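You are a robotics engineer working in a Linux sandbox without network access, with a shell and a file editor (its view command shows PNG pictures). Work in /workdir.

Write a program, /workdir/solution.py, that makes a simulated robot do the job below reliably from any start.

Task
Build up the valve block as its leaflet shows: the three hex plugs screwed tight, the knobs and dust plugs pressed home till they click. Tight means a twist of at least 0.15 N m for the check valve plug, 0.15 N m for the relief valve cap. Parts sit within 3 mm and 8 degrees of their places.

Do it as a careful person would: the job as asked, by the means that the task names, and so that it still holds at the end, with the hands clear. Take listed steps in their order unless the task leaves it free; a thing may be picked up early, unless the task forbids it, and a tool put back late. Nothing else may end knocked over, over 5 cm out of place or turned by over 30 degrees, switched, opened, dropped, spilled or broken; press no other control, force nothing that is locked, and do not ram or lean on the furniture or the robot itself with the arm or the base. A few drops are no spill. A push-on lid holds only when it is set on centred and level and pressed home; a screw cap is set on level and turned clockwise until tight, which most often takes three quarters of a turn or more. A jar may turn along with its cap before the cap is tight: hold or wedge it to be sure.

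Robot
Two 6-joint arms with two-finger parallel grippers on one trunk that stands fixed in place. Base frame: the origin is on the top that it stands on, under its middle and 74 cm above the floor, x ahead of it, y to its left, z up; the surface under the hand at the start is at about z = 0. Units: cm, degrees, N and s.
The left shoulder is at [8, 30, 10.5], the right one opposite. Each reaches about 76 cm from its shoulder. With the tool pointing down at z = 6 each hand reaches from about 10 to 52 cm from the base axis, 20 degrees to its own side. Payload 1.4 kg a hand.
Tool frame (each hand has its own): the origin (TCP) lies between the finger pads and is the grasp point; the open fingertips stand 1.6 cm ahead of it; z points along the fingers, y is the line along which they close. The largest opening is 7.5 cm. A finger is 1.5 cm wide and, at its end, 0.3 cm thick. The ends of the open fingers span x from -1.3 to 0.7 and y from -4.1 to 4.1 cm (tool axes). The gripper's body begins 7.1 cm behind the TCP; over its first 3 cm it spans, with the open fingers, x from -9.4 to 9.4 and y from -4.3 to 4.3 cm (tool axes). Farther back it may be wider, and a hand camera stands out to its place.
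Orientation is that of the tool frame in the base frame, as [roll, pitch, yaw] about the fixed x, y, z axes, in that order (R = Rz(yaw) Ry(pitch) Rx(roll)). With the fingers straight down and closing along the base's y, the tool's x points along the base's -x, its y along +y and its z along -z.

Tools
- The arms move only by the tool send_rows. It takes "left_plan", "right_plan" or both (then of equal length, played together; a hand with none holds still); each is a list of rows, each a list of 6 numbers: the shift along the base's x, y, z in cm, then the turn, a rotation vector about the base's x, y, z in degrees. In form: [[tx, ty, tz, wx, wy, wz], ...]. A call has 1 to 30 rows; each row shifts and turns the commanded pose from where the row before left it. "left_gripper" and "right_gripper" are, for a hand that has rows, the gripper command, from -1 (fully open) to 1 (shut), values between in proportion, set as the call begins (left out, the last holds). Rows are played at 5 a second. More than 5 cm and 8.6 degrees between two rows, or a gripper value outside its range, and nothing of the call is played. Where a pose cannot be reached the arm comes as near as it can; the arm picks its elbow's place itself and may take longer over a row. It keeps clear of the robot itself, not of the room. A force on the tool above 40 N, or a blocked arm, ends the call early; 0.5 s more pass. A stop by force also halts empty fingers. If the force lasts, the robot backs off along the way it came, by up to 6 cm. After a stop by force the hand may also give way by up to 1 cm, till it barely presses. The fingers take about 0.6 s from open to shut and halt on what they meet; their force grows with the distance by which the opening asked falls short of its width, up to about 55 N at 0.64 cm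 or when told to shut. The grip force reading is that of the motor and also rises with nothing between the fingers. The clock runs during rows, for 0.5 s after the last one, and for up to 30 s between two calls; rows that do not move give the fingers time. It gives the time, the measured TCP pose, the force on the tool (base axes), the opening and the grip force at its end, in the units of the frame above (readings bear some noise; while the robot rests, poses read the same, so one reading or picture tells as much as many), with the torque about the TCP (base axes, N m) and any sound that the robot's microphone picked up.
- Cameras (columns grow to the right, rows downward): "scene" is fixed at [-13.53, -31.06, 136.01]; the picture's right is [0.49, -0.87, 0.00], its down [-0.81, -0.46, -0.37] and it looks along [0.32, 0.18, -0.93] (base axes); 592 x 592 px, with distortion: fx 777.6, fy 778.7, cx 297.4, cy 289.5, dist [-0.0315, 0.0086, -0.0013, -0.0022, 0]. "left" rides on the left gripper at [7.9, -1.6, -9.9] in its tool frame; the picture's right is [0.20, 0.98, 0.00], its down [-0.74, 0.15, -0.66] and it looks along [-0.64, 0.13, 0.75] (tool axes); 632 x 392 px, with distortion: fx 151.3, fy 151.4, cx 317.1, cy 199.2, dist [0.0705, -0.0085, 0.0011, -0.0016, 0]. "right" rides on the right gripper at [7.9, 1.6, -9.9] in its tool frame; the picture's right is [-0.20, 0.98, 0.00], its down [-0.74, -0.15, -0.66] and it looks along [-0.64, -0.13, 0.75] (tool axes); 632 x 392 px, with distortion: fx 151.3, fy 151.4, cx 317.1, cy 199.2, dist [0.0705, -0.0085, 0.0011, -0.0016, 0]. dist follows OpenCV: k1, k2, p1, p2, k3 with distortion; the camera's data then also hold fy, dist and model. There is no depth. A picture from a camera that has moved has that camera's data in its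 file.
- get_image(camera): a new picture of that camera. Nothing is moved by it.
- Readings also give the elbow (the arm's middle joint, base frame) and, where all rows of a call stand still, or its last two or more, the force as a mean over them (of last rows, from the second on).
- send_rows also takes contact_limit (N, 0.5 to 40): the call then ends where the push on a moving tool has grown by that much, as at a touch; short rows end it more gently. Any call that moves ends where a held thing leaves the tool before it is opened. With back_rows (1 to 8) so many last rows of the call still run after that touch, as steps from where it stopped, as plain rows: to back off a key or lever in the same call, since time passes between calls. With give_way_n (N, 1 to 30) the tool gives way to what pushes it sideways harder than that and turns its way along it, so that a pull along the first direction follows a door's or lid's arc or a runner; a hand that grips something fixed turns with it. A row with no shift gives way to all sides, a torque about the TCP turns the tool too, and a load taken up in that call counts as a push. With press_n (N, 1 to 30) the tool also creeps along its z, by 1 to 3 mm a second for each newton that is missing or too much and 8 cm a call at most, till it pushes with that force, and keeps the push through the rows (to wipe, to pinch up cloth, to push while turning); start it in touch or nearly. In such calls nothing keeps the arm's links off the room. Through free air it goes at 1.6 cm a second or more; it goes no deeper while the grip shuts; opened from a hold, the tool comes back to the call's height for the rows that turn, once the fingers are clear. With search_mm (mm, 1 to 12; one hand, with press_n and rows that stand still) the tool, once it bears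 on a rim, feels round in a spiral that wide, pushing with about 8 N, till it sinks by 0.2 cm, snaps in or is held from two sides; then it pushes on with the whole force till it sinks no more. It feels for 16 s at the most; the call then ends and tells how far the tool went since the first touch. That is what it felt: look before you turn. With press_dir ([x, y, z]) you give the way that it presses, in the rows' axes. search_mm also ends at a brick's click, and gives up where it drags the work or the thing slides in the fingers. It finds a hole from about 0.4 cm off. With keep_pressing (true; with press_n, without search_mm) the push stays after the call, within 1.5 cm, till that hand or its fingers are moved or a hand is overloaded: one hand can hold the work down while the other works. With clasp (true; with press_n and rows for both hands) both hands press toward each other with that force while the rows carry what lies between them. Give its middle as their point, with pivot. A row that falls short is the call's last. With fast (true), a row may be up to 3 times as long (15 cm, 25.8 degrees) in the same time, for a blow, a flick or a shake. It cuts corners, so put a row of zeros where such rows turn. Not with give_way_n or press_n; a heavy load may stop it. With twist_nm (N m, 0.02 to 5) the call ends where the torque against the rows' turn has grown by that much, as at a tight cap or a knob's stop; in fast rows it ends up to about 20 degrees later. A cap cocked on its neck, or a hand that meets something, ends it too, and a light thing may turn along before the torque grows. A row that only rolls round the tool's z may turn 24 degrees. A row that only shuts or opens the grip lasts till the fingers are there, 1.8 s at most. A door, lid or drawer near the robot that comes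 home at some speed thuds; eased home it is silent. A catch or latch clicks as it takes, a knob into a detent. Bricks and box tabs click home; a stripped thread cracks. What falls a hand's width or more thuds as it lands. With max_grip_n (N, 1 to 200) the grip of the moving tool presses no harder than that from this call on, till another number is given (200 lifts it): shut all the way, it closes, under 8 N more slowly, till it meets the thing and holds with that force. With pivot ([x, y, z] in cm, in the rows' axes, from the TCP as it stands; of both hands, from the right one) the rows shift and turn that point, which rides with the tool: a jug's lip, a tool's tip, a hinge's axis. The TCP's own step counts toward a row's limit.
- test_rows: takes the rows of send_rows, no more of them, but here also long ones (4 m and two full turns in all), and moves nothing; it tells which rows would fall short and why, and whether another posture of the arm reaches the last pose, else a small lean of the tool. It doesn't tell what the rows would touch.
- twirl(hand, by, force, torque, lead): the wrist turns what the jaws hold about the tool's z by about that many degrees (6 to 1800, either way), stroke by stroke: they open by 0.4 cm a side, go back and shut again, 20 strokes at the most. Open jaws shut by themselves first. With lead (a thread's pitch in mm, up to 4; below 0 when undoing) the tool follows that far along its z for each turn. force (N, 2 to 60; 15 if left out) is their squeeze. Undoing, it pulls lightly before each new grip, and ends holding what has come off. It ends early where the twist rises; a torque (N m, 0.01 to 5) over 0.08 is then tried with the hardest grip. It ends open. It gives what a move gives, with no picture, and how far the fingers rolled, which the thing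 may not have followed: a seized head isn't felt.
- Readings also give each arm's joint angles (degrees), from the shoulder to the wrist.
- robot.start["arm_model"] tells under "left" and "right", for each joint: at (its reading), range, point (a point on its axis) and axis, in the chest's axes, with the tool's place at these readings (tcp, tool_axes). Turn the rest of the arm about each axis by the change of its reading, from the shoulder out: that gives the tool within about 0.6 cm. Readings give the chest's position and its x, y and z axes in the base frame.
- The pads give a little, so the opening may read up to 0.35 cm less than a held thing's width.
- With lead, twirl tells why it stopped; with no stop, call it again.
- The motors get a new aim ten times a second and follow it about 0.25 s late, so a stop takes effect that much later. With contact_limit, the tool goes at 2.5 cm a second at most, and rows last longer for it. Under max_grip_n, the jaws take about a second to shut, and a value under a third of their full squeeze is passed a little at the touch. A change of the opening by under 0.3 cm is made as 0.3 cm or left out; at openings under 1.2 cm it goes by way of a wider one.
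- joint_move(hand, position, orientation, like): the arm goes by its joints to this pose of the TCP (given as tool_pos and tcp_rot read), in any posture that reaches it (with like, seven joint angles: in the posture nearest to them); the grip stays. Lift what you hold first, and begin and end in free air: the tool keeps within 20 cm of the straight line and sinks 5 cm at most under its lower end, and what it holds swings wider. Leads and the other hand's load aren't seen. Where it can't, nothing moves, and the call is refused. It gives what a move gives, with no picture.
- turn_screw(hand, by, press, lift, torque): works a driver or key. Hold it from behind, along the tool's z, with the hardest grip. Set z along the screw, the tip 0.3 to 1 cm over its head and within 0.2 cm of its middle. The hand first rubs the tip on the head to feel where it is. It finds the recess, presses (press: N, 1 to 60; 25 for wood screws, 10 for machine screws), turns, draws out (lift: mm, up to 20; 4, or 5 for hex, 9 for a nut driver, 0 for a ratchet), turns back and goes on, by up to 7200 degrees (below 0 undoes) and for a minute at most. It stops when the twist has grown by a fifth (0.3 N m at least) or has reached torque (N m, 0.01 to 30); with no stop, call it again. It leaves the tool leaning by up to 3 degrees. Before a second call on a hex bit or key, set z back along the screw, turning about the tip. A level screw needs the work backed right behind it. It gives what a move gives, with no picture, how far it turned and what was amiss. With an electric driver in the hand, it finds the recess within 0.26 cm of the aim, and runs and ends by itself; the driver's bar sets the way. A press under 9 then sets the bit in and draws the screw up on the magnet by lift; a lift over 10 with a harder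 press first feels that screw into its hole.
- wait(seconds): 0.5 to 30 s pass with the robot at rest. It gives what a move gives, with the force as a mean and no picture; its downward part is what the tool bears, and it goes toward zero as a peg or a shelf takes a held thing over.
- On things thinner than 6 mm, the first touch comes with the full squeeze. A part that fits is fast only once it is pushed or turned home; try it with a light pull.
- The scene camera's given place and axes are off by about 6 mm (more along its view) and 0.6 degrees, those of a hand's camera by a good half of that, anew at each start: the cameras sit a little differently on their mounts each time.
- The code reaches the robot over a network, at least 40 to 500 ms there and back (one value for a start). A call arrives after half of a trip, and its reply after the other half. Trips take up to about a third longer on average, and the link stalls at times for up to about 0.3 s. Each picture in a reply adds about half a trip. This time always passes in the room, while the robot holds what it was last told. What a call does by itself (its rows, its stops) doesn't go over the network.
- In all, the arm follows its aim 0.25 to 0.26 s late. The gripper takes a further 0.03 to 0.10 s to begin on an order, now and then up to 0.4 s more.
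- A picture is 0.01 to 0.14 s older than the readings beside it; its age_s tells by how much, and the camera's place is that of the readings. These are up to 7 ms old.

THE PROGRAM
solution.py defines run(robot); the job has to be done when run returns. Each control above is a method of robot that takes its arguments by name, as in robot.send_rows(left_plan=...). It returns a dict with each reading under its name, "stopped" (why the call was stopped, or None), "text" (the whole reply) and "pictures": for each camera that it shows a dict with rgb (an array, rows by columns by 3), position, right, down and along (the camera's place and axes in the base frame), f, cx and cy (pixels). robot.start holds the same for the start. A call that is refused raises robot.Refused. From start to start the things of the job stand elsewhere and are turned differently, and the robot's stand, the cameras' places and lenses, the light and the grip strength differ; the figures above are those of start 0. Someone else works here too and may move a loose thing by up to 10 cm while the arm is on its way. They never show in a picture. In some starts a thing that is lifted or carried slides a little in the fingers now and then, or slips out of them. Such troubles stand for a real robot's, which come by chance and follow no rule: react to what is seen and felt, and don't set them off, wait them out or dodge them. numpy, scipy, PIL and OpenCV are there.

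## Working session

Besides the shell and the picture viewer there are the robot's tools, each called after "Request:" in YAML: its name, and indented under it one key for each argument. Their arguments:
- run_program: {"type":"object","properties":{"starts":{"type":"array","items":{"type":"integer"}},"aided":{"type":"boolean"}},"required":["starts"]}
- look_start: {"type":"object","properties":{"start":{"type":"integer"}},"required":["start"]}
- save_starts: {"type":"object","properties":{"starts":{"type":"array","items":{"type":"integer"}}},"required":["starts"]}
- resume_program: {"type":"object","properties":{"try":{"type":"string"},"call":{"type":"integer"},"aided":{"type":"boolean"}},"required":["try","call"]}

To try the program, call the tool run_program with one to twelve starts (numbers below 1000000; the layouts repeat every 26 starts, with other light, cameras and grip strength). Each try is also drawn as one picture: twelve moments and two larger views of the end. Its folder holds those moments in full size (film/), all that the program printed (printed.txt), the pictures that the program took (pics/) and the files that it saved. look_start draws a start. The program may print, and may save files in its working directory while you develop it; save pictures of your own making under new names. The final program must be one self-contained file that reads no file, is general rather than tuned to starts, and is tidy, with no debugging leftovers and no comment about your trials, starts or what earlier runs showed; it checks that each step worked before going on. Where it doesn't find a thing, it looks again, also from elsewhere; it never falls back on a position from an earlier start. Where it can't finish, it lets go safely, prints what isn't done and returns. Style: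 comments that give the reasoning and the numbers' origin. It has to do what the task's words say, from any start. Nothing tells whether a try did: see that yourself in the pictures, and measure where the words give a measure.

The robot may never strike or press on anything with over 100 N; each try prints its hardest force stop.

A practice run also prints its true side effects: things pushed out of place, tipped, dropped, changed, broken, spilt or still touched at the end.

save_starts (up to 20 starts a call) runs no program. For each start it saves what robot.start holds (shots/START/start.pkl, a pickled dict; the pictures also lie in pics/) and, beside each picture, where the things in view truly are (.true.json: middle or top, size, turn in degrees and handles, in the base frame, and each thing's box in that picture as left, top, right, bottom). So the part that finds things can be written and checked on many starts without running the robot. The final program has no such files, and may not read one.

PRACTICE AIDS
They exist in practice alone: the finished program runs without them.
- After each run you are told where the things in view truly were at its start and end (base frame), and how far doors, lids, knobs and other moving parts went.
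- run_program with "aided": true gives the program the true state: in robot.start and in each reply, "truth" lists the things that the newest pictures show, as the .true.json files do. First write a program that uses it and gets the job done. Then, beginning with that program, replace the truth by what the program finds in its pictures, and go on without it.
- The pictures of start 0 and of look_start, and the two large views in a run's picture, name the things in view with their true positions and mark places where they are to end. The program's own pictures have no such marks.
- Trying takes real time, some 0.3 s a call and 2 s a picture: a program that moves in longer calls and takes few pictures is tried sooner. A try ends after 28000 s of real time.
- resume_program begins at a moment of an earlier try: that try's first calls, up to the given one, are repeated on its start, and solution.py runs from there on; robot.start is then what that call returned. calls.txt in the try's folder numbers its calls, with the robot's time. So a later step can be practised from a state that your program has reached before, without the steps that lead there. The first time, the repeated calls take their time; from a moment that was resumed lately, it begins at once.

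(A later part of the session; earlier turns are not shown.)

```bash
cd /workdir; cat src/80_job.py
```

```text
# ---------------------------------------------------------------------------------------------
# The job
# ---------------------------------------------------------------------------------------------


class Seat:
    """Where a part goes. Heights are those of the part's lower end over the block's top.

    A part that misses its hole stops at the rim, one that is commanded to the aim and gets
    below enough is in, and rest is where it ends up. Readings of a touch are 0.2 cm too deep.
    """

    def __init__(self, block, kind, bore, rim, aim, enough, rest):
        self.block, self.kind, self.bore = block, kind, bore
        self.rim, self.aim, self.enough, self.rest = rim, aim, enough, rest
        self.drops = rest < -2  # the part falls down its bore once it is let go
        self.filled = self.done = False
        self.turned = 0  # degrees by which its plug has been screwed in

    def point(self, height):
        return self.block.point(self.bore) + height * UP

    def part(self, height=None):
        height = self.rest if height is None else height
        return Part(self.kind, self.point(height + self.kind.length / 2))


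# The leaflet's steps 2 to 9: part, bores, and the heights rim, aim, enough and rest.
LEAFLET = [
    (POPPET, [RELIEF_BORE], -0.5, -1.2, -0.8, -5.9),
    (BALL, CHECK_BORES, -0.2, -0.55, -0.2, -4.95),
    (RELIEF_SPRING, [RELIEF_BORE], -SEAT, -1.6, -1.1, -4.05),
    (CHECK_SPRING, CHECK_BORES, -SEAT, -1.45, -1.05, -3.4),
    (RELIEF_RING, [RELIEF_BORE], 0.4, 0.4, 0.95, -0.42),
    (CHECK_RING, CHECK_BORES, 0.4, 0.4, 0.95, -0.42),
    (RELIEF_CAP, [RELIEF_BORE], 0.05, -1.2, -0.55, -1.3),
    (CHECK_PLUG, CHECK_BORES, 0.05, -1.2, -0.55, -1.3),
    (RETURN_SPRING, SPOOL_BORES, 0.0, -1.1, -0.7, -5.9),
    (SPOOL, SPOOL_BORES, 0.0, -3.2, -2.3, -3.65),
    (KNOB, SPOOL_BORES, 4.05, 3.1, 3.45, 2.85),
    (DUST_PLUGS["red"], [PORTS["red"]], 0.0, -1.0, -0.6, -1.0),
    (DUST_PLUGS["blue"], [PORTS["blue"]], 0.0, -1.0, -0.6, -1.0)]
# The depth and the radius of the opening through which each coloured part drops.
MOUTHS = {POPPET: (SEAT, 1.24), RELIEF_SPRING: (SEAT, 1.24), CHECK_SPRING: (SEAT, 1.04),
          RETURN_SPRING: (0.0, 0.81)}

# Where to try when a part misses its hole, along the tool's x and y. Holes take a part from
# about 0.15 cm off, and the pads tell its y better than the camera tells its x.
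HOPS = [(0, 0), (0.2, 0), (-0.2, 0), (0, 0.18), (0, -0.18), (0.4, 0), (-0.4, 0),
        (0.2, 0.2), (-0.2, -0.2), (0.2, -0.2), (-0.2, 0.2), (0.6, 0), (-0.6, 0)]


class Job(Handler):
    """Builds the parts in, one seat after the other."""

    def __init__(self, robot):
        super().__init__(robot)
        self.seats = []

    @property
    def holder(self):
        return next((arm for arm in self.arms if arm.load is not None), None)

    def hover(self, arm, seat):
        """Holds the part over its seat; gives the tool's axes."""
        axes, joints = self.put_poses(arm, arm.load, seat, 2.0)
        i = self.first_reachable(arm, joints, range(len(joints)))
        if i is None:
            raise Trouble(f"the {seat.kind.name} cannot be brought to its seat in this grip")
        self.travel(arm, joints[i, 1], rest=1)
        arm.slide(seat.point(max(seat.rim, 0) + 1.2) - axes[i] @ arm.load.at(0), axes[i],
                  speed=5.0, rest=4)
        self.align(arm, arm.load.posed(*arm.pose()).at(0))
        return axes[i]

    def lower(self, arm, seat):
        """Lowers the held part into its hole, trying round about where it meets the rim."""
        axes, end = self.hover(arm, seat), arm.load.at(0)
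        side = unit(axes[:, 1] * [1, 1, 0])

        def pose(height, hop):
            return seat.point(height) - axes @ end + np.array(hop) @ [np.cross(side, UP), side]

        # A long way in is made in stages, each of which presses a missed rim with some 12 N.
        depths = np.linspace(seat.rim, seat.aim, 2 + int((seat.rim - seat.aim) / 1.5))[1:]
        slack = seat.enough - seat.aim
        for hop in HOPS:
            arm.slide(pose(seat.rim + 0.6, hop), axes, speed=4.0, rest=2, free=False)
            arm.slide(pose(seat.rim + 0.25, hop), axes, speed=3.0, rest=3)
            arm.settle(pose(seat.rim + 0.25, hop), axes, 0.05, end, 0.2)
            for depth in depths:
                arm.slide(pose(depth, hop), axes, speed=2.5, rest=3, free=False)
                lag = self.height(arm) - depth
                if lag > 0.25 and arm.force[2] < 3.5:  # the joints stick; nothing is in the way
                    arm.slide(pose(depth - lag + 0.1, hop), axes, speed=2.5, rest=3, free=False)
                # What is to drop down its bore must hang free, or it has only slid in the fingers.
                if self.height(arm) > depth + slack or seat.drops and arm.force[2] > 4.5:
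                    break
            else:
                return
            if seat.kind in SCREWED:  # its thread starts 0.7 cm below where it meets the O-ring
                slack = max(slack, self.height(arm) - 0.45 - seat.aim)
        raise Trouble(f"the {seat.kind.name} does not go in")

    @staticmethod
    def height(arm):
        return arm.load.posed(*arm.pose()).at(0)[2] - TOP

    def over(self, point, headings, opening):
        """The arm and the heading, of these, with which the fingers reach a point on the block."""
        options = []
        for arm in self.able:
            joints, gaps = self.usable(arm, np.tile(point + 0.2 * UP, (len(headings), 1)),
                                       aimed(headings), opening, self.room.fitted, 2.3)
            costs = awkward(joints[:, 0]) + np.arange(len(headings)) / 8 + 0.7 * arm.folded
            i = self.first_reachable(arm, joints, [i for i in costs.argsort() if gaps[i] > 0])
            if i is not None:
                options.append((costs[i], arm, headings[i], joints[i, 1]))
        if not options:
            raise Trouble("no hand reaches that place on the block")
        _, arm, heading, joints = min(options, key=lambda option: option[0])
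        self.travel(arm, joints, opening)
        return arm, aimed(heading)

    def ring_offset(self, arm, seat):
        """How far off its seat an O-ring seems to lie, if the hand's camera shows it at all."""
        view, home, ring = self.fitted_view(self.snap(arm)), seat.part(), seat.part()
        for starts in (np.zeros((1, 3)), 2.2 * circle(8)):
            if not ring.seen:
                ring = max((self.finder.locate([view], Part(seat.kind, home.centre + start), 1.3)
                            for start in starts), key=lambda part: part.gain)
                ring = self.finder.locate([view], self.finder.locate([view], ring), 0.3)
        return [ring.centre - home.centre] if ring.seen else []

    def centre_ring(self, arm, seat):
        """Tells whether an O-ring lies flat in its seat; one that rides on the rim is wiped in.

        Such a ring is raised and off to one side. From one side the two may cancel, so it is
        looked at from two. Then the fingers shut just over the block's top, along the line on
        which it is off, till they are as far apart as it is wide, and it drops in.
        """
        width, middle = 2 * seat.kind.radius, seat.point(TIP + 0.2)
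        for _ in range(7):
            offsets = self.ring_offset(arm, seat)
            behind = np.degrees(np.arctan2(*arm.pose()[1][1::-1, 0]))
            arm, _ = self.over(middle, behind + np.array([0, 30, -30, 60, -60, 90, -90]), WIDE)
            offsets += self.ring_offset(arm, seat)
            if not offsets:
                return False
            if norm(offsets).max() < 0.2:  # a seated one measures up to 0.15 cm off
                return True
            way, far = unit(np.mean(offsets, 0)), norm(offsets).max()
            point = middle + way * max(far - 1.4, 0)
            heading = np.degrees(np.arctan2(way[1], way[0])) + np.array(
                [side + swing for swing in (0, 15, -15, 30, -30) for side in (90, -90)])
            arm, axes = self.over(point, heading, min(width + 2 * far + 0.9, WIDE))
            self.align(arm, point)
            arm.slide(point + 0.4 * UP, axes, speed=5.0, rest=3)
            arm.settle(point, axes, 0.06, height=0.1)
            arm.shut(14, width - 0.1)
            self.release(arm, width + 0.6)
        raise Trouble(f"the {seat.kind.name} does not lie flat")

    def press_home(self, arm, seat):
        """Presses in steps till the click; push fits here take up to about 25 N."""
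        joints = arm.joints
        for force in (8, 14, 20, 26, 31, 35):
            arm.push(joints, force)
            if "snap" in arm.heard or self.height(arm) < seat.rest - 1.2:  # or it has slid off
                break
        arm.follow([joints], speed=6.0, free=False)
        if "snap" not in arm.heard:
            raise Trouble(f"the {seat.kind.name} did not click")

    def tighten(self, seat):
        """Screws a plug in by strokes of whole flats; tells whether it was there to be turned."""
        kind, options = seat.kind, []
        opening, angles = 2 * kind.radius + 0.6, np.arange(-180, 181, 10)
        point = seat.point(0.85 + TIP + 0.15)  # the fingertips just over the flange
        for arm in self.able:
            outward = np.degrees(np.arctan2(*(point - arm.base)[1::-1]))
            joints, gaps = self.usable(arm, np.tile(point, (len(angles), 1)), aimed(outward + angles),
                                       opening, self.room.fitted[-1:], 1.8)
            for first, flats in product(range(len(angles)), (1, 2, 3)):
                span = slice(first, first + 6 * flats + 1)
                if first + 6 * flats < len(angles) and gaps[span].min() > 0.1:
                    options.append((awkward(joints[span, 0]).max() - 2 * flats
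                                    + 0.5 * arm.folded,
                                    arm, outward + angles[span][::-1], joints[span][::-1]))
        options.sort(key=lambda option: option[0])
        for _, arm, headings, joints in options[:30]:
            if arm.can_reach([joints[0, 1], *joints[::2, 0]]):
                break
        else:
            raise Trouble(f"the {kind.name} cannot be turned")
        self.travel(arm, joints[0, 1], opening)
        self.align(arm, point)
        while seat.turned < 1800:  # the threads are three turns long
            arm.slide(point, aimed(headings[0]), speed=5.0, rest=3)
            arm.settle(point, aimed(headings[0]), 0.12, height=0.15)
            there = norm(arm.miss(point, aimed(headings[0]), TIP * UP)[0]) < 0.45
            if there:
                arm.shut(20)
            if not (there and kind.width - 0.5 < arm.width < kind.width + 0.3):
                if seat.turned > 360:  # by then it is in its thread, and cannot have got away
                    raise Trouble(f"the fingers do not get hold of the {kind.name}'s head")
                break
            for heading in headings[3::3]:
                seat.turned += 30
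                free = self.turn_head(arm, point - 0.15 * UP, aimed(heading), twist_nm=0.3)
                if (not free or abs(self.twist(arm)) > 0.22) and self.is_tight(arm):
                    self.release(arm, opening)
                    return True
            arm.let_go(opening)
            for heading in headings[::-6][1:-1]:
                arm.slide(point, aimed(heading), speed=15.0, rest=0)
        self.release(arm, opening)
        return False

    @staticmethod
    def turn_head(arm, point, axes, **options):
        """Turns the fingers with a plug's head between them; tells whether they got there."""
        free = arm.slide(point, axes, speed=8.0, free=False, **options)
        if arm.width < 2.0:  # the smallest head is 2.7 cm across its flats
            raise Trouble("the fingers have slid off a plug's head")
        return free

    @staticmethod
    def twist(arm):
        return arm.reply[arm.hand + "_torque"][2]

    def is_tight(self, arm):
        """Turns on gently. The wrist's friction is about 0.1 N m of what the torque reads."""
        point, axes = arm.pose()
        for angle in range(2, 21, 2):
            self.turn_head(arm, point, turn(-angle * UP) @ axes, rest=3)
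            if self.twist(arm) > 0.36:
                return True
        return False

    def book(self, seat, filled):
        """Notes that a seat has got its part, or has not after all."""
        seat.filled, seat.turned = filled, 0
        self.room.fitted = [seat.part() for seat in self.seats if seat.filled]
        self.finder.loose[seat.kind] += -1 if filled else 1
        self.finder.share_out()

    def place(self, seat):
        """Brings a part to its seat, and lets go of it once it is in."""
        arm = self.holder or self.fetch(seat)
        arm.heard = ""
        try:
            self.lower(arm, seat)
            if seat.kind in CLICKED:
                self.press_home(arm, seat)
        except Trouble:
            if seat.kind is KNOB and arm.load is not None:
                # Its hole is somewhere underneath, and will show when it is turned over.
                arm.load.tip(-arm.load.axis)
            raise
        self.book(seat, True)
        self.release(arm, rise=4.0 if seat.kind is SPOOL else 2.5)
        return arm

    def has_dropped(self, arm, seat):
        """Whether a coloured part has gone down its bore; one that has not is loose again."""
        view, (depth, radius) = self.fitted_view(self.snap(arm)), MOUTHS[seat.kind]
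        if not self.finder.sticks_out(view, seat.kind, seat.point(-depth), radius):
            return True
        stuck = self.finder.locate([view], seat.part(seat.aim), 0.6)
        stuck.perched = True
        lying = self.finder.identify([view], stuck.centre, TOP, [seat.kind]).get(seat.kind, stuck)
        part = max(stuck, lying, key=lambda part: part.gain)
        if part.match > 0.35:
            self.finder.finds.append({seat.kind: part})
            self.finder.share_out()
        return part.match <= 0.35

    def is_in(self, seat, arm):
        """Sees a part home that has been let go. The others were felt or heard going in."""
        if seat.kind in SCREWED:
            return self.tighten(seat)
        if seat.kind not in (*RINGS, *MOUTHS):
            return True
        arm = arm or self.over(seat.point(TIP + 0.2), HEADINGS[::3], WIDE)[0]
        return self.centre_ring(arm, seat) if seat.kind in RINGS else self.has_dropped(arm, seat)

    def fit(self, seat):
        """Builds one part in. After a trouble it goes on from where it was."""
        if not self.is_in(seat, None if seat.filled else self.place(seat)):
            self.book(seat, False)
            raise Trouble(f"the {seat.kind.name} is not in its seat")
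        seat.done = True

    def trace(self, arm, seat, place):
        """Looks for a part that has got away at that place.

        What was right over its bore and shows nowhere else has gone into it.
        """
        kind, above = seat.kind, norm((place - seat.point(0))[:2]) < 2.0
        if not (above and kind in MOUTHS) or self.has_dropped(arm, seat):
            self.search(kind, place)
        if above and self.finder.missing(kind) > self.unfound and kind not in CLICKED:
            self.book(seat, True)
        self.unfound = self.finder.missing(kind)

    def recover(self, seat, trouble):
        """Gets the hands clear, and puts down what they hold if there is a place for it."""
        for arm in [arm for arm in self.able if arm.load is not None or not arm.folded]:
            place = (arm.load.posed(*arm.pose()).centre if arm.load else arm.pose()[0])
            if arm.load is not None and not isinstance(trouble, Dropped):
                arm.rise(2.5)
                arm.correct(-arm.local)
                if seat.kind is not SPOOL:  # that cannot be stood on the bench
                    self.set_down(arm, seat)
                continue
            self.release(arm, (arm.held_width if arm.load else arm.width) + 0.6, 2.0)
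            if self.finder.missing(seat.kind) > self.unfound:
                self.trace(arm, seat, place)

    def persist(self, seat):
        """Tries a step till it is done, with a fresh look at everything after every third try."""
        trouble, self.failures, self.unfound = None, [], self.finder.missing(seat.kind)
        for attempt in range(10):
            try:
                if trouble is not None:
                    self.recover(seat, trouble)
                if attempt % 3 == 0 and attempt and not (seat.filled or self.holder):
                    self.take_stock()
                return self.fit(seat)
            except SETBACKS as new:
                trouble = new
        raise trouble

    def prepare(self):
        self.bearings()
        self.take_stock(self.views)
        self.seats = [Seat(self.block, kind, bore, *heights)
                      for kind, bores, *heights in LEAFLET for bore in bores]

    def build(self):
        for seat in self.seats:
            if not seat.done:
                self.persist(seat)

    def stand_back(self):
        """Lets go of what is held, on the bench if that can be done, and folds both arms away."""
        for arm in self.arms:
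            if arm.load is not None:
                with suppress(*SETBACKS):
                    self.set_down(arm, next(seat for seat in self.seats if not seat.done))
            if arm.load is not None:
                with suppress(Trouble):
                    arm.feel(0.5, 8.0)
                self.release(arm)
        for arm in sorted(self.arms, key=lambda arm: arm.folded) * 2:
            with suppress(Trouble):
                self.travel(arm, arm.home)


def run(robot):
    job = Job(robot)
    try:
        job.prepare()
        job.build()
        print("The valve block is built up.")
    except SETBACKS as trouble:
        left = [seat.kind.name for seat in job.seats if not seat.done]
        print(f"Stopped, as {trouble}. Not built in: {', '.join(left) or 'any part'}.")
    finally:
        job.stand_back()
```

```bash
cd /workdir; cat src/70_handle.py
```

```text
# ---------------------------------------------------------------------------------------------
# Taking parts, standing them up and handing them on
# ---------------------------------------------------------------------------------------------

BITE = 0.45  # the fingertips end this far past the point at which they pinch
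GIVE = 0.05  # by this much a light touch reads too deep
TILTS = np.array([0, 12, -12, 24, -24, 34, -34, 43])  # beyond these the hand meets the bench
HEADINGS = np.arange(0, 360, 10)

# left: the part's tilt after the hand has done what it can to right it; risk: the share of the
# cost that is due to tight gaps and earlier failures; direct: it can go straight to its seat.
Grip = namedtuple("Grip", "arm point axes joints opening left risk cost axis askew direct")


def tips_beyond(axes, way, width=0.0):
    """How far the fingertips' corners reach that way, from the point at which they pinch."""
    corners = axes @ np.array([[x, 0, BITE + 0.15] for x in (FRONT, FINGER[0, 1])]).T
    return (way @ corners).max(-1) + np.abs(axes[..., 1] @ way) * width / 2


def ring_grips(ring):
    """An O-ring would fold if squeezed across, so it is taken by its cord.

    On its peg, the hand is rolled to bring one finger under its outside.
    """
    rolls = (25, -25) if ring.perched else (0,)
    axes = np.array([aimed(HEADINGS, tilt, roll) for tilt in (0, 14, -14, 26) for roll in rolls])
    side = np.resize([-1, 1], len(axes))[:, None, None]
    cord = ring.centre + (ring.kind.radius - 0.5) * side * unit(axes[..., 1] * [1, 1, 0])
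    return cord - (TIP - 0.1) * axes[..., 2], axes, ring.kind.width


def square_grips(part, floor):
    """Tool points, axes and the part's width, as [style, heading], with the pads square to it.

    In one style the part sits alike in the hand.
    """
    kind, headings, width = part.kind, HEADINGS, part.kind.width
    if kind in RINGS:
        return ring_grips(part)
    if abs(part.axis[2]) < 0.99 and kind is not KNOB:
        headings = np.degrees(np.arctan2(part.axis[1], part.axis[0])) + np.array([0, 180])
    if part.axis[2] < 0.99:
        width = 2 * kind.radius
    axes = aimed(headings, TILTS[:, None])
    heights = np.full(axes.shape[:2], kind.waist)
    if kind.hem:
        heights = np.where(axes[..., 2] @ part.axis < 0.1, np.minimum(
            kind.hem + tips_beyond(axes, -part.axis), kind.length + 0.1), kind.length / 2)
    pinch = part.at(heights)
    pinch[..., 2] = np.maximum(pinch[..., 2], floor + 0.15 + tips_beyond(axes, -UP))
    return pinch - (TIP - BITE) * axes[..., 2], axes, width


def askew_grips(part, floor, axes, aside):
    """Tool points and openings for any axes, and whether the pads get far enough round the part.

    It may lie that far off to one side; then one finger rakes it to the middle.
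    """
    kind, rise = part.kind, np.outer(axes[..., 1] @ part.axis, UP)
    near, far = kind.depth(rise), kind.depth(-rise)
    height = kind.waist if part.axis[2] > 0.99 else kind.length / 2
    pinch = part.at(height) + axes[..., 1] * (
        aside + (far - near) / 2 - (height - kind.length / 2) * rise[:, 2])[:, None]
    openings = near + far + 2 * np.abs(aside) + 0.7
    lift = np.maximum(floor + 0.15 + tips_beyond(axes, -UP, openings + 0.3) - pinch[:, 2], 0)
    sound = (lift < 0.45) & (openings <= WIDE) & (openings * np.abs(axes[:, 2, 1]) < 1.8)
    return pinch + np.outer(lift, UP) - (TIP - BITE) * axes[..., 2], openings, sound


def gripped(part, point, axes):
    """A part in the tool frame, once the pads have pushed it to the middle and square to them."""
    held, kind = part.seen_from(point, axes), part.kind
    if kind is KNOB:
        held.centre[1] -= held.at(kind.waist)[1]
    elif kind not in RINGS:
        held.centre[1], held.axis = 0, -UP if kind is BALL else unit(held.axis * [1, 0, 1])
    return held


def awkward(joints):
    """A cost that prefers the wrist near the middle of its range, and the elbow well bent.

    A stretched arm is hard to bring to a height: each degree of play moves it by nearly 1 cm.
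    """
    return (np.abs(joints[..., 5]) / 100 + np.abs(joints[..., 4] - 90) / 60
            + np.maximum(60 - joints[..., 2], 0) / 10)


class Handler(Bench):
    """Finds a part and ends up holding it upright in a hand that can bring it to its seat."""

    def __init__(self, robot):
        super().__init__(robot)
        self.finder = Finder(self.room)
        self.failures = []  # the grips that did not work
        self.unfound = 0  # how many of its kind were missing when a part was last taken

    # -- planning

    def usable(self, arm, points, axes, opening, skip=(), rise=2.5, margin=3.0):
        """Joint angles at tool poses and straight above them, and the least gap on the way."""
        gaps, joints = np.full(len(points), -9.0), np.zeros((len(points), 2, 6))
        good = (axes[:, 2, 2] < -0.5) & (norm((points - arm.base)[:, :2]) < 62)
        if good.any():
            low, reached = arm.solve(points[good], axes[good], margin=margin)
            joints[good, 0] = low
            good[good] = reached
        if good.any():
            high, reached = arm.solve(points[good] + rise * UP, axes[good], joints[good, 0], margin)
            joints[good, 1] = high
            good[good] = reached
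        if good.any():
            way = np.concatenate([joints[good], joints[good].mean(1, keepdims=True)], 1)
            opening = np.broadcast_to(opening, good.shape)[good, None]
            gaps[good] = self.room.clearance(arm, way, opening, skip=skip).min(1)
        return joints, gaps

    @staticmethod
    def first_reachable(arm, joints, order, sink=0.6):
        """The first of these pairs of postures that the robot lets the arm take."""
        return next((i for i in order[:25] if arm.can_reach(joints[i, ::-1], sink=sink)), None)

    def put_poses(self, arm, held, seat, margin=3.0):
        """Tool axes and postures that hold a part over its seat, spun about it, best first."""
        tool = np.array([0.0, 1.0, 0.0])
        tool = unit(tool - (tool @ held.axis) * held.axis)
        axes = turn(np.outer(HEADINGS, UP)) @ np.array([np.cross(tool, held.axis), tool, held.axis])
        points = seat.point(seat.aim) - axes @ held.at(0)
        # The gaps are judged with the fingertips just clear of the block.
        lowest = (points[:, None] + fingertips(held.kind.width) @ transposed(axes))[..., 2].min()
        lift = max(TOP + 0.2 - lowest, 0)
        joints, gaps = self.usable(arm, points + lift * UP, axes, held.kind.width + 0.6, (),
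                                   max(seat.rim, 0) + 2.0 - seat.aim - lift, margin)
        cost = awkward(joints[:, 0]) + norm(joints[:, 1] - arm.joints) / 400
        cost -= np.minimum(gaps, 0.5)
        order = [i for i in cost.argsort() if gaps[i] > 0]
        return axes[order], joints[order]

    def plan_grip(self, part, seat, like=None):
        """The best way to take a part: straight to its seat, or else on to a free place.

        With like, the hand is there already and keeps near that grip.
        """
        ways = [(0.0, partial(self.plain_grips, 1.3)), (0.7, partial(self.plain_grips, 0.7))]
        if part.kind not in RINGS and not (part.perched and part.centre[2] > 2):
            ways.append((2.0, self.cornered_grips))
        options = []
        for cost, way in ways:
            grips = [grip._replace(cost=grip.cost + cost)
                     for arm in ([like.arm] if like else self.able)
                     for grip in way(arm, part, seat, like)]
            grips.sort(key=lambda grip: grip.cost)
            options += grips[:12] + grips[12:200:8]  # the best ones may all be out of reach alike
            if grips and grips[0].risk < 1.2:
                break
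        options.sort(key=lambda grip: grip.cost)
        for slack, grip in product((0.6, 0.25), options):
            if grip.arm.can_reach(grip.joints[::-1], slack, slack):
                part.axis = grip.axis
                return grip
        raise Trouble(f"there is no way to take the {part.kind.name}")

    def destined(self, grip, part, seat, fits, style=0):
        """A grip with the note whether it leads straight to the seat; fits caches that by style."""
        if style not in fits:
            held = gripped(part, grip.point, grip.axes)
            fits[style] = len(self.put_poses(grip.arm, held, seat, 4.5)[1]) > 1
        # A spool that is put down has to lie, and is hard to get upright again.
        detour = 0 if fits[style] else 30 if part.kind is SPOOL else 4
        return grip._replace(direct=fits[style], cost=grip.cost + detour)

    def plain_grips(self, room, arm, part, seat, like):
        """Yields clear grips with the pads square to the part, and open by that much beyond it."""
        kind, upright = part.kind, part.axis[2] > 0.99
        ready = (upright or kind is SPOOL) and not part.lodged
        for axis in [part.axis] + [-part.axis] * (kind.reversible and not upright):
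            part.axis = axis
            points, axes, width = square_grips(part, max(part.foot, self.room.level(part.centre)))
            styles = np.indices(points.shape[:2])[0]
            fits = {} if ready else dict.fromkeys(styles[:, 0], False)
            keep = norm(turn_of(axes @ like.axes.T)) < 11 if like else styles >= 0
            openings = np.full(keep.sum(), width + room)
            for i, grip in self.rate(arm, part, points[keep], axes[keep], openings)[0].items():
                yield self.destined(grip, part, seat, fits, styles[keep][i])

    def cornered_grips(self, arm, part, seat, like):
        """Yields unlike grips for a part in a tight spot, only to get it out of there.

        The gaps are too narrow for a grid to hit, so the best of random grips are varied on.
        """
        random, found = self.room.random, []
        axes = aimed(*random.uniform([0, -38, -30], [360, 46, 30], (1500, 3)).T)
        if like:
            axes = turn(random.normal(0, 2, (200, 3))) @ like.axes
        aside = random.uniform(-2.5, 2.5, len(axes)) * random.integers(2, size=len(axes))
        floor = max(part.foot, self.room.level(part.centre))
        for spread in (1.5, 1) if like else (7, 5, 3, 2, 2):
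            points, openings, sound = askew_grips(part, floor, axes, aside)
            axes, aside = axes[sound], aside[sound]
            grips, gaps = self.rate(arm, part, points[sound], axes, openings[sound], True)
            costs = 100 - gaps
            for i, grip in grips.items():
                costs[i] = grip.cost + abs(aside[i]) / 2
                found.append(grip._replace(cost=costs[i]))
            if gaps.max(initial=-9) < -3:
                break
            best = costs.argsort()[:40].repeat(8)
            noise = random.normal(0, spread, (len(best), 4))
            axes, aside = turn(noise[:, :3]) @ axes[best], aside[best] + noise[:, 3] / 15
        fits = {} if part.kind is BALL else {0: False}
        while found:
            best = min(found, key=lambda grip: grip.cost)
            yield self.destined(best, part, seat, fits)
            found = [grip for grip in found if np.abs(grip.joints - best.joints).max() > 5]

    def rate(self, arm, part, points, axes, openings, askew=False):
        """The grips that keep clear of everything else, by their numbers, and all their gaps."""
        joints, gaps = self.usable(arm, points, axes, openings, [part])
        least = 0.01 if part.kind in RINGS else 0.1
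        for share in (0.67, 0.33) * askew:  # nothing else may lie between the fingers
            if (clear := gaps > least).any():
                gaps[clear] = np.minimum(gaps[clear], self.room.clearance(
                    arm, joints[clear, 0], share * openings[clear], skip=[part]))
        clear = np.flatnonzero(gaps > least)
        if not len(clear):
            return {}, gaps
        points, axes, joints, openings = points[clear], axes[clear], joints[clear], openings[clear]
        # Where the bench itself is the nearest thing, the gap to the others is what counts.
        higher = self.usable(arm, points + 0.6 * UP, axes, openings, [part])[1]
        risks = (2 * np.maximum(0.6 - gaps[clear], 0) + 1.5 * (1 - higher.clip(0, 1))
                 + np.maximum(1.5 - arm.own_gap(joints[:, 0]), 0))
        for failed in self.failures:
            risks += 2.0 * ((norm(points - failed.point) < 1.5)
                            & (norm(turn_of(axes @ failed.axes.T)) < 25))
        eyes = points + 2.5 * UP + axes @ arm.nominal_eye
        blind = self.room.behind_block(eyes, part.centre, 0.6) & (part.foot < TOP - 1)
        left = tilt_of(apply(aimed(0, np.arange(-39, 46, 3)), (part.axis @ axes)[:, None])).min(1)
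        costs = (risks + tilt_of(-axes[..., 2]) / 15 + awkward(joints[:, 0]) + 1.5 * blind
                 + norm(part.centre - arm.base) / 30 + (part.axis[2] < 0.99) * left / 4)
        return {i: Grip(arm, *row, part.axis, askew, False) for i, *row
                in zip(clear, points, axes, joints, openings, left, risks, costs)}, gaps

    def free_places(self, giver, seat):
        """Places on the bench with room all round, best for the hand nearest to the seat."""
        x, y = np.meshgrid(np.arange(15, 45, 2.0), np.arange(-42, 43, 2.0) + self.block.origin[1])
        places = np.c_[x.ravel(), y.ravel(), np.zeros(x.size)]
        room = np.min([box_distance(places + UP, *box) - 2 * (box[2][2] > 5)
                       for box in self.room.boxes()]
                      + [rod_distance(places + UP, *rod) for rod in self.room.rods()], axis=0)
        taker = min(self.able, key=lambda arm: norm(arm.base - seat.point(0)))
        cost = -np.minimum(room, 6) + norm(places - giver.pose()[0]) / 20
        for arm in (giver, taker):
            cost += np.maximum(np.abs(norm(places - arm.base) - 29) - 6, 0) * 0.6
        return places[[i for i in cost.argsort() if room[i] > 2.5]]

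    # -- doing

    def view_of(self, part, arm):
        """A picture from where the hand is. For a part on the block, that sets the arm right."""
        return self.align(arm, part.centre) if part.centre[2] > TOP - 1 else self.snap(arm)

    def touch(self, grip):
        """Feels for the bench or the tray near a grip. Gives how much higher the hand really is.

        Away from the block the arm's height is off by up to 1 cm. The fingers go down on either
        side of the part if there is room, or else on a free spot near it.
        """
        arm, opening, options = grip.arm, min(grip.opening + 0.8, WIDE), []
        shifts = np.vstack([np.zeros(3)] + [radius * circle(12) for radius in (3.5, 5, 7, 10)])
        lean = np.degrees(np.cross(grip.axes[:, 2], -UP))
        for share in (0, 0.5):
            axes = turn(share * lean) @ grip.axes
            tips = fingertips(opening) @ axes.T
            points = grip.point + TIP * (grip.axes - axes)[:, 2] + shifts
            levels = self.room.level(points[:, None, None] + tips[:, None] + 0.8 * circle(6))
            floors = levels.max((1, 2))
            points[:, 2] = floors + 0.7 - tips[:, 2].min()
            joints, gaps = self.usable(arm, points, np.tile(axes, (len(points), 1, 1)), opening)
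            good = (gaps > 0.5) & (levels.min((1, 2)) == floors) & np.isin(floors, (0, TRAY_TOP))
            cost = norm(shifts) + 6 * share + 3 * np.maximum(2 - arm.own_gap(joints[:, 0]), 0)
            cost += self.room.random.uniform(0, 5 * (len(self.failures) > 1), len(cost))
            options += [(cost[i], share or norm(shifts[i]), floors[i], joints[i])
                        for i in np.flatnonzero(good)]
        options.sort(key=lambda option: option[0])
        i = self.first_reachable(arm, np.array([option[3] for option in options]),
                                 range(len(options)), 2.0)
        if i is None:
            return 0.0
        _, detour, floor, joints = options[i]
        if detour:
            self.travel(arm, joints[1], opening, rest=1)
        arm.slide(*arm.pose(joints[0]), speed=6.0, opening=opening, free=False)
        felt = arm.feel(0.45, 2.0, firm=True)
        point, axes = felt or arm.pose()
        error = floor - GIVE - (point + fingertips(arm.width) @ axes.T)[:, 2].min()
        if not felt or abs(error) > 1.3:
            raise Trouble("the fingers did not find the bench")
        arm.correct(error * UP)
        if detour:
            arm.rise(3.0)
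            self.travel(arm, grip.joints[1], grip.opening, rest=1)
        return error

    def take(self, grip, part, view):
        """From above the part that a view has shown: down, shut, and up again with it."""
        arm, kind, planned = grip.arm, part.kind, part.centre
        ring, self.unfound = kind in RINGS, self.finder.missing(kind)
        if part.lodged:  # a touch may send it down
            self.finder.forget(part)
        if part.centre[2] < TOP - 1:
            ray = part.centre - view.eye  # seen from higher up, a part lies farther off
            part.centre = part.centre - self.touch(grip) * (view.arm is arm) * ray * [1, 1, 0] / ray[2]
        arm.slide(grip.point + part.centre - planned + 1.4 * UP, grip.axes, speed=6.0, rest=3,
                  opening=grip.opening)
        view = self.view_of(part, arm)
        found = self.finder.locate([view], part, 0.8)
        if found.seen:
            part.centre = found.centre
        elif found.views and kind is not SPOOL:
            raise Trouble(f"the {kind.name} is no longer there")
        point = grip.point + part.centre - planned
        if arm.line(point + 2.3 * UP, grip.axes) is None:
            raise Trouble(f"the {kind.name} could not be lifted from there")
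        stop = point + 0.5 * ring * UP  # the last bit presses on the O-ring's peg
        if arm.slide(stop, grip.axes, speed=4.0, rest=3):
            arm.settle(stop, grip.axes, 0.08, height=0.13)
        if norm(arm.miss(stop, grip.axes, TIP * UP)[0]) > 0.45:
            raise Trouble(f"something keeps the fingers from the {kind.name}")
        if ring:
            arm.slide(point, grip.axes, speed=2.0, rest=3, free=False)
        arm.shut(kind.squeeze)
        held = gripped(part, *arm.pose())
        # The pads give by about 0.1 cm; a hexagon may be held by its corners.
        least, most = kind.width - 0.4, kind.width + (0.3 if kind in SCREWED else 0.02)
        if ring:
            least, most = 0.25, 0.85
        elif part.axis[2] < 0.99 or grip.askew or part.lodged:
            least, most = 0.6 * kind.width, min(grip.opening - 0.2, 2 * kind.radius + kind.length)
        if not least < arm.width < most:
            width = arm.width
            arm.let_go(grip.opening)
            self.finder.blanks.append(part.centre)
            raise Trouble(f"the fingers shut to {width} cm, which is no {kind.name}")
        arm.load, arm.held_width = held, arm.width
        arm.slide(point + 2.3 * UP, grip.axes, speed=5.0, rest=3, free=False)
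        self.finder.forget(part)
        if part.perched and ring:
            self.room.pegs.append((part.centre - 0.5 * UP, UP, 1.3, 0.9))
        if part.perched and kind is SPOOL:
            self.finder.emptied.append(part.centre)
        if kind not in (BALL, SPOOL):  # these mirror the fingers, and show where they are not
            if self.room.behind_block(arm.camera(arm.joints)[0], part.centre + 2.3 * UP, 1.0):
                arm.rise(4.0)
            found = self.finder.in_hand(arm, self.snap(arm))
            arm.load = found if found.seen else held
        arm.correct(-arm.local)

    def release(self, arm, opening=None, rise=2.5):
        arm.let_go(opening or max(arm.width + 0.7, 1.25))  # under 1.2 cm it would overshoot
        arm.rise(rise)
        arm.correct(-arm.local)

    def rest_poses(self, arm, seat, tilt):
        """Tool poses that put the held part down at that tilt, with their costs.

        From 22 degrees a part rights itself. A knob that is not upright would roll back, so it
        is rested in one of the block's ports, which holds it at any tilt.
        """
        held, kind = arm.load, arm.load.kind
        axes = aimed(0, np.arange(-46, 50, 3.0))
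        if kind in RINGS:
            side = unit(np.cross(held.axis, [1, 0, 0]))
            axes = np.array([[np.cross(side, held.axis), side, held.axis]])
        miss = np.abs(tilt_of(axes @ held.axis) - tilt)
        keep = miss < (22 if tilt == 0 else miss.min() + 40 if kind is KNOB else 5)
        axes = (turn(np.outer(HEADINGS[::2], UP))[:, None] @ axes[keep]).reshape(-1, 3, 3)
        miss = np.tile(miss[keep], len(HEADINGS[::2]))
        middles, depths = axes @ held.centre, kind.depth(axes @ held.axis)
        if kind is KNOB and tilt:  # the middle of a ball of 1.4 cm, over a hole of 1.03 cm
            places = np.array([place for place in self.block.point(list(PORTS.values()))
                               if all(norm(part.centre - place) > 3 for part in self.room.parts)])
            middles, depths = axes @ held.at(kind.waist), 0.95
        else:
            places = self.free_places(arm, seat)[:48:4]
        tips = -(fingertips(arm.width + 0.7) @ transposed(axes))[..., 2].min(1)
        heights = np.maximum(depths - middles[:, 2], tips) + 0.03
        points = places[:, None] - middles * [1, 1, 0] + np.outer(heights, UP)
        cost = np.maximum(miss, 2) / 3 + np.arange(len(places))[:, None] / 4
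        return points.reshape(-1, 3), np.tile(axes, (len(places), 1, 1)), cost.ravel()

    def plan_rest(self, arm, seat):
        """Where to put the held part: upright, or else so that the next grip gets it further."""
        held, kind = arm.load, arm.load.kind
        for tilt in (0, 1) if kind is KNOB else kind.rests:
            points, axes, cost = self.rest_poses(arm, seat, tilt)
            if not len(points):
                continue
            joints, gaps = self.usable(arm, points + 0.1 * UP, axes, arm.width + 1.2)
            cost += awkward(joints[:, 0]) - np.minimum(arm.own_gap(joints[:, 0]), 3)
            cost += self.room.random.uniform(0, 2 if tilt else 0, len(cost))
            options = []
            for i in [i for i in cost.argsort() if gaps[i] > 0][:12]:
                part = held.posed(points[i], axes[i])
                if tilt == 0:
                    part = Part(kind, np.r_[part.centre[:2], kind.length / 2])
                try:
                    left = self.plan_grip(part, seat).left if tilt else 0
                except Trouble:
                    left = 180
                if arm.can_reach(joints[i, ::-1]):
                    options.append((left, points[i], axes[i], joints[i, 1], part))
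                    if left < max(18, tilt_of(part.axis) - 72):
                        break
            if options:
                return min(options, key=lambda option: option[0])[1:]
        raise Trouble(f"there is no place for the {kind.name}")

    def set_down(self, arm, seat):
        """Puts the held part on a free place, as upright as the hand can tilt it."""
        point, axes, above, part = self.plan_rest(arm, seat)
        part.perched = part.centre[2] > TOP
        self.travel(arm, above)
        if part.perched:
            self.align(arm, part.centre)
        arm.slide(point + 0.6 * UP, axes, speed=5.0, rest=3)
        if part.perched:
            arm.settle(point + 0.6 * UP, axes, 0.12)
        arm.feel(0.35, 2.0)
        arm.follow([arm.joints], free=False)  # takes the weight off it
        part.gain = part.match = 2.0
        self.finder.finds.append({part.kind: part})
        self.release(arm, arm.width + 1.2)
        self.finder.share_out()
        return part

    def take_stock(self, views=()):
        """Looks all over the bench for the furniture and for the loose parts."""
        views = [*views, *self.survey(views=views)]
        find_furniture(self.room, views)
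        self.finder.finds = [find for find in self.finder.finds if not (
            best_of(find).perched and best_of(find).kind in (SPOOL, *RINGS))]
        self.finder.share_out()
        self.finder.look_in_trays(views, True)
        self.finder.discover(views)

    def search(self, kind, near=None):
        """Looks round a place, then all over the bench, till a missing part of that kind shows."""
        finder, missing = self.finder, self.finder.missing(kind, kind.sure)
        on_block = near is not None and self.room.level(near) == TOP
        if not finder.missing(kind) or on_block and self.search_block(kind):
            return
        for radius in () if near is None else (13, 26):
            for view in self.survey(near, radius):
                finder.look_in_trays([view], False)
                finder.discover([view])
                if finder.missing(kind, kind.sure) < missing:
                    return
        self.take_stock()
        if finder.missing(kind, kind.sure) >= missing and not on_block:
            self.search_block(kind)

    def search_block(self, kind):
        """Looks at each half of the block's top from two sides; tells if that kind is on it."""
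        views = []
        for y in (-6, -6, 6, 6):
            views.append(self.look_at(Part(kind, self.block.point([0, y, 1])), views))
        return self.finder.look_on_block([self.fitted_view(view) for view in views], kind)

    def confirm(self, part, arm):
        """A fresh view of a part, if possible from where the hand is, and the part as it shows."""
        view = self.view_of(part, arm)
        if not self.finder.shows(view, part):
            view = self.look_at(part)
        return view, self.finder.recheck(part, [view]) if self.finder.shows(view, part) else part

    def examine(self, part, views=()):
        """Looks at a part from several sides to tell how it lies, or where it has gone."""
        views = list(views)
        while len(views) < (4 if part.kind is KNOB else 3):
            views.append(self.look_at(part, views))
        if self.finder.recheck(part, views) is None:
            self.finder.discover(views)

    def fetch(self, seat):
        """Gives the arm that holds the seat's part, upright and within reach of the seat."""
        kind, examined, spot = seat.kind, np.full(3, np.inf), None
        missing = min(self.finder.missing(kind), self.finder.loose[kind] - 1)
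        for _ in range(24):
            if self.finder.missing(kind) > missing:
                self.search(kind, spot)
                missing = self.finder.missing(kind)
            parts = [part for part in self.room.parts if part.kind is kind]
            if not parts:
                break
            # Of a pair, the left one goes to the left seat.
            part = min(parts, key=lambda part: norm(part.centre - spot) if spot is not None else (
                self.finder.blanks_at(part), -part.centre[1] * seat.bore[1]))
            spot = part.centre
            try:
                grip = self.plan_grip(part, seat)
            except Trouble:
                if norm(spot - examined) < 1.5:
                    self.finder.blanks.append(spot)
                    raise
                self.examine(part)
                examined = spot
                continue
            self.travel(grip.arm, grip.joints[1], grip.opening)
            view, fresh = self.confirm(part, grip.arm)
            if fresh is None or fresh.kind is not kind:
                continue
            spot = fresh.centre
            if fresh.doubtful and norm(spot - examined) > 1.5:
                self.examine(fresh, [view])
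                examined = spot
            elif (norm(spot - part.centre) < 1.2 and abs(fresh.axis @ part.axis) > 0.9
                  and abs(fresh.axis[2] - part.axis[2]) < 0.2):
                try:
                    grip = self.plan_grip(fresh, seat, grip)
                except Trouble:
                    continue
                if np.abs(grip.joints[1] - grip.arm.joints).max() > (1 if grip.askew else 4):
                    self.travel(grip.arm, grip.joints[1], grip.opening, rest=1)
                self.failures.append(grip)
                self.take(grip, fresh, view)
                self.failures.pop()
                if grip.direct:
                    return grip.arm
                spot, examined = self.set_down(grip.arm, seat).centre, np.full(3, np.inf)
        raise Trouble(f"no {kind.name} could be taken")
```

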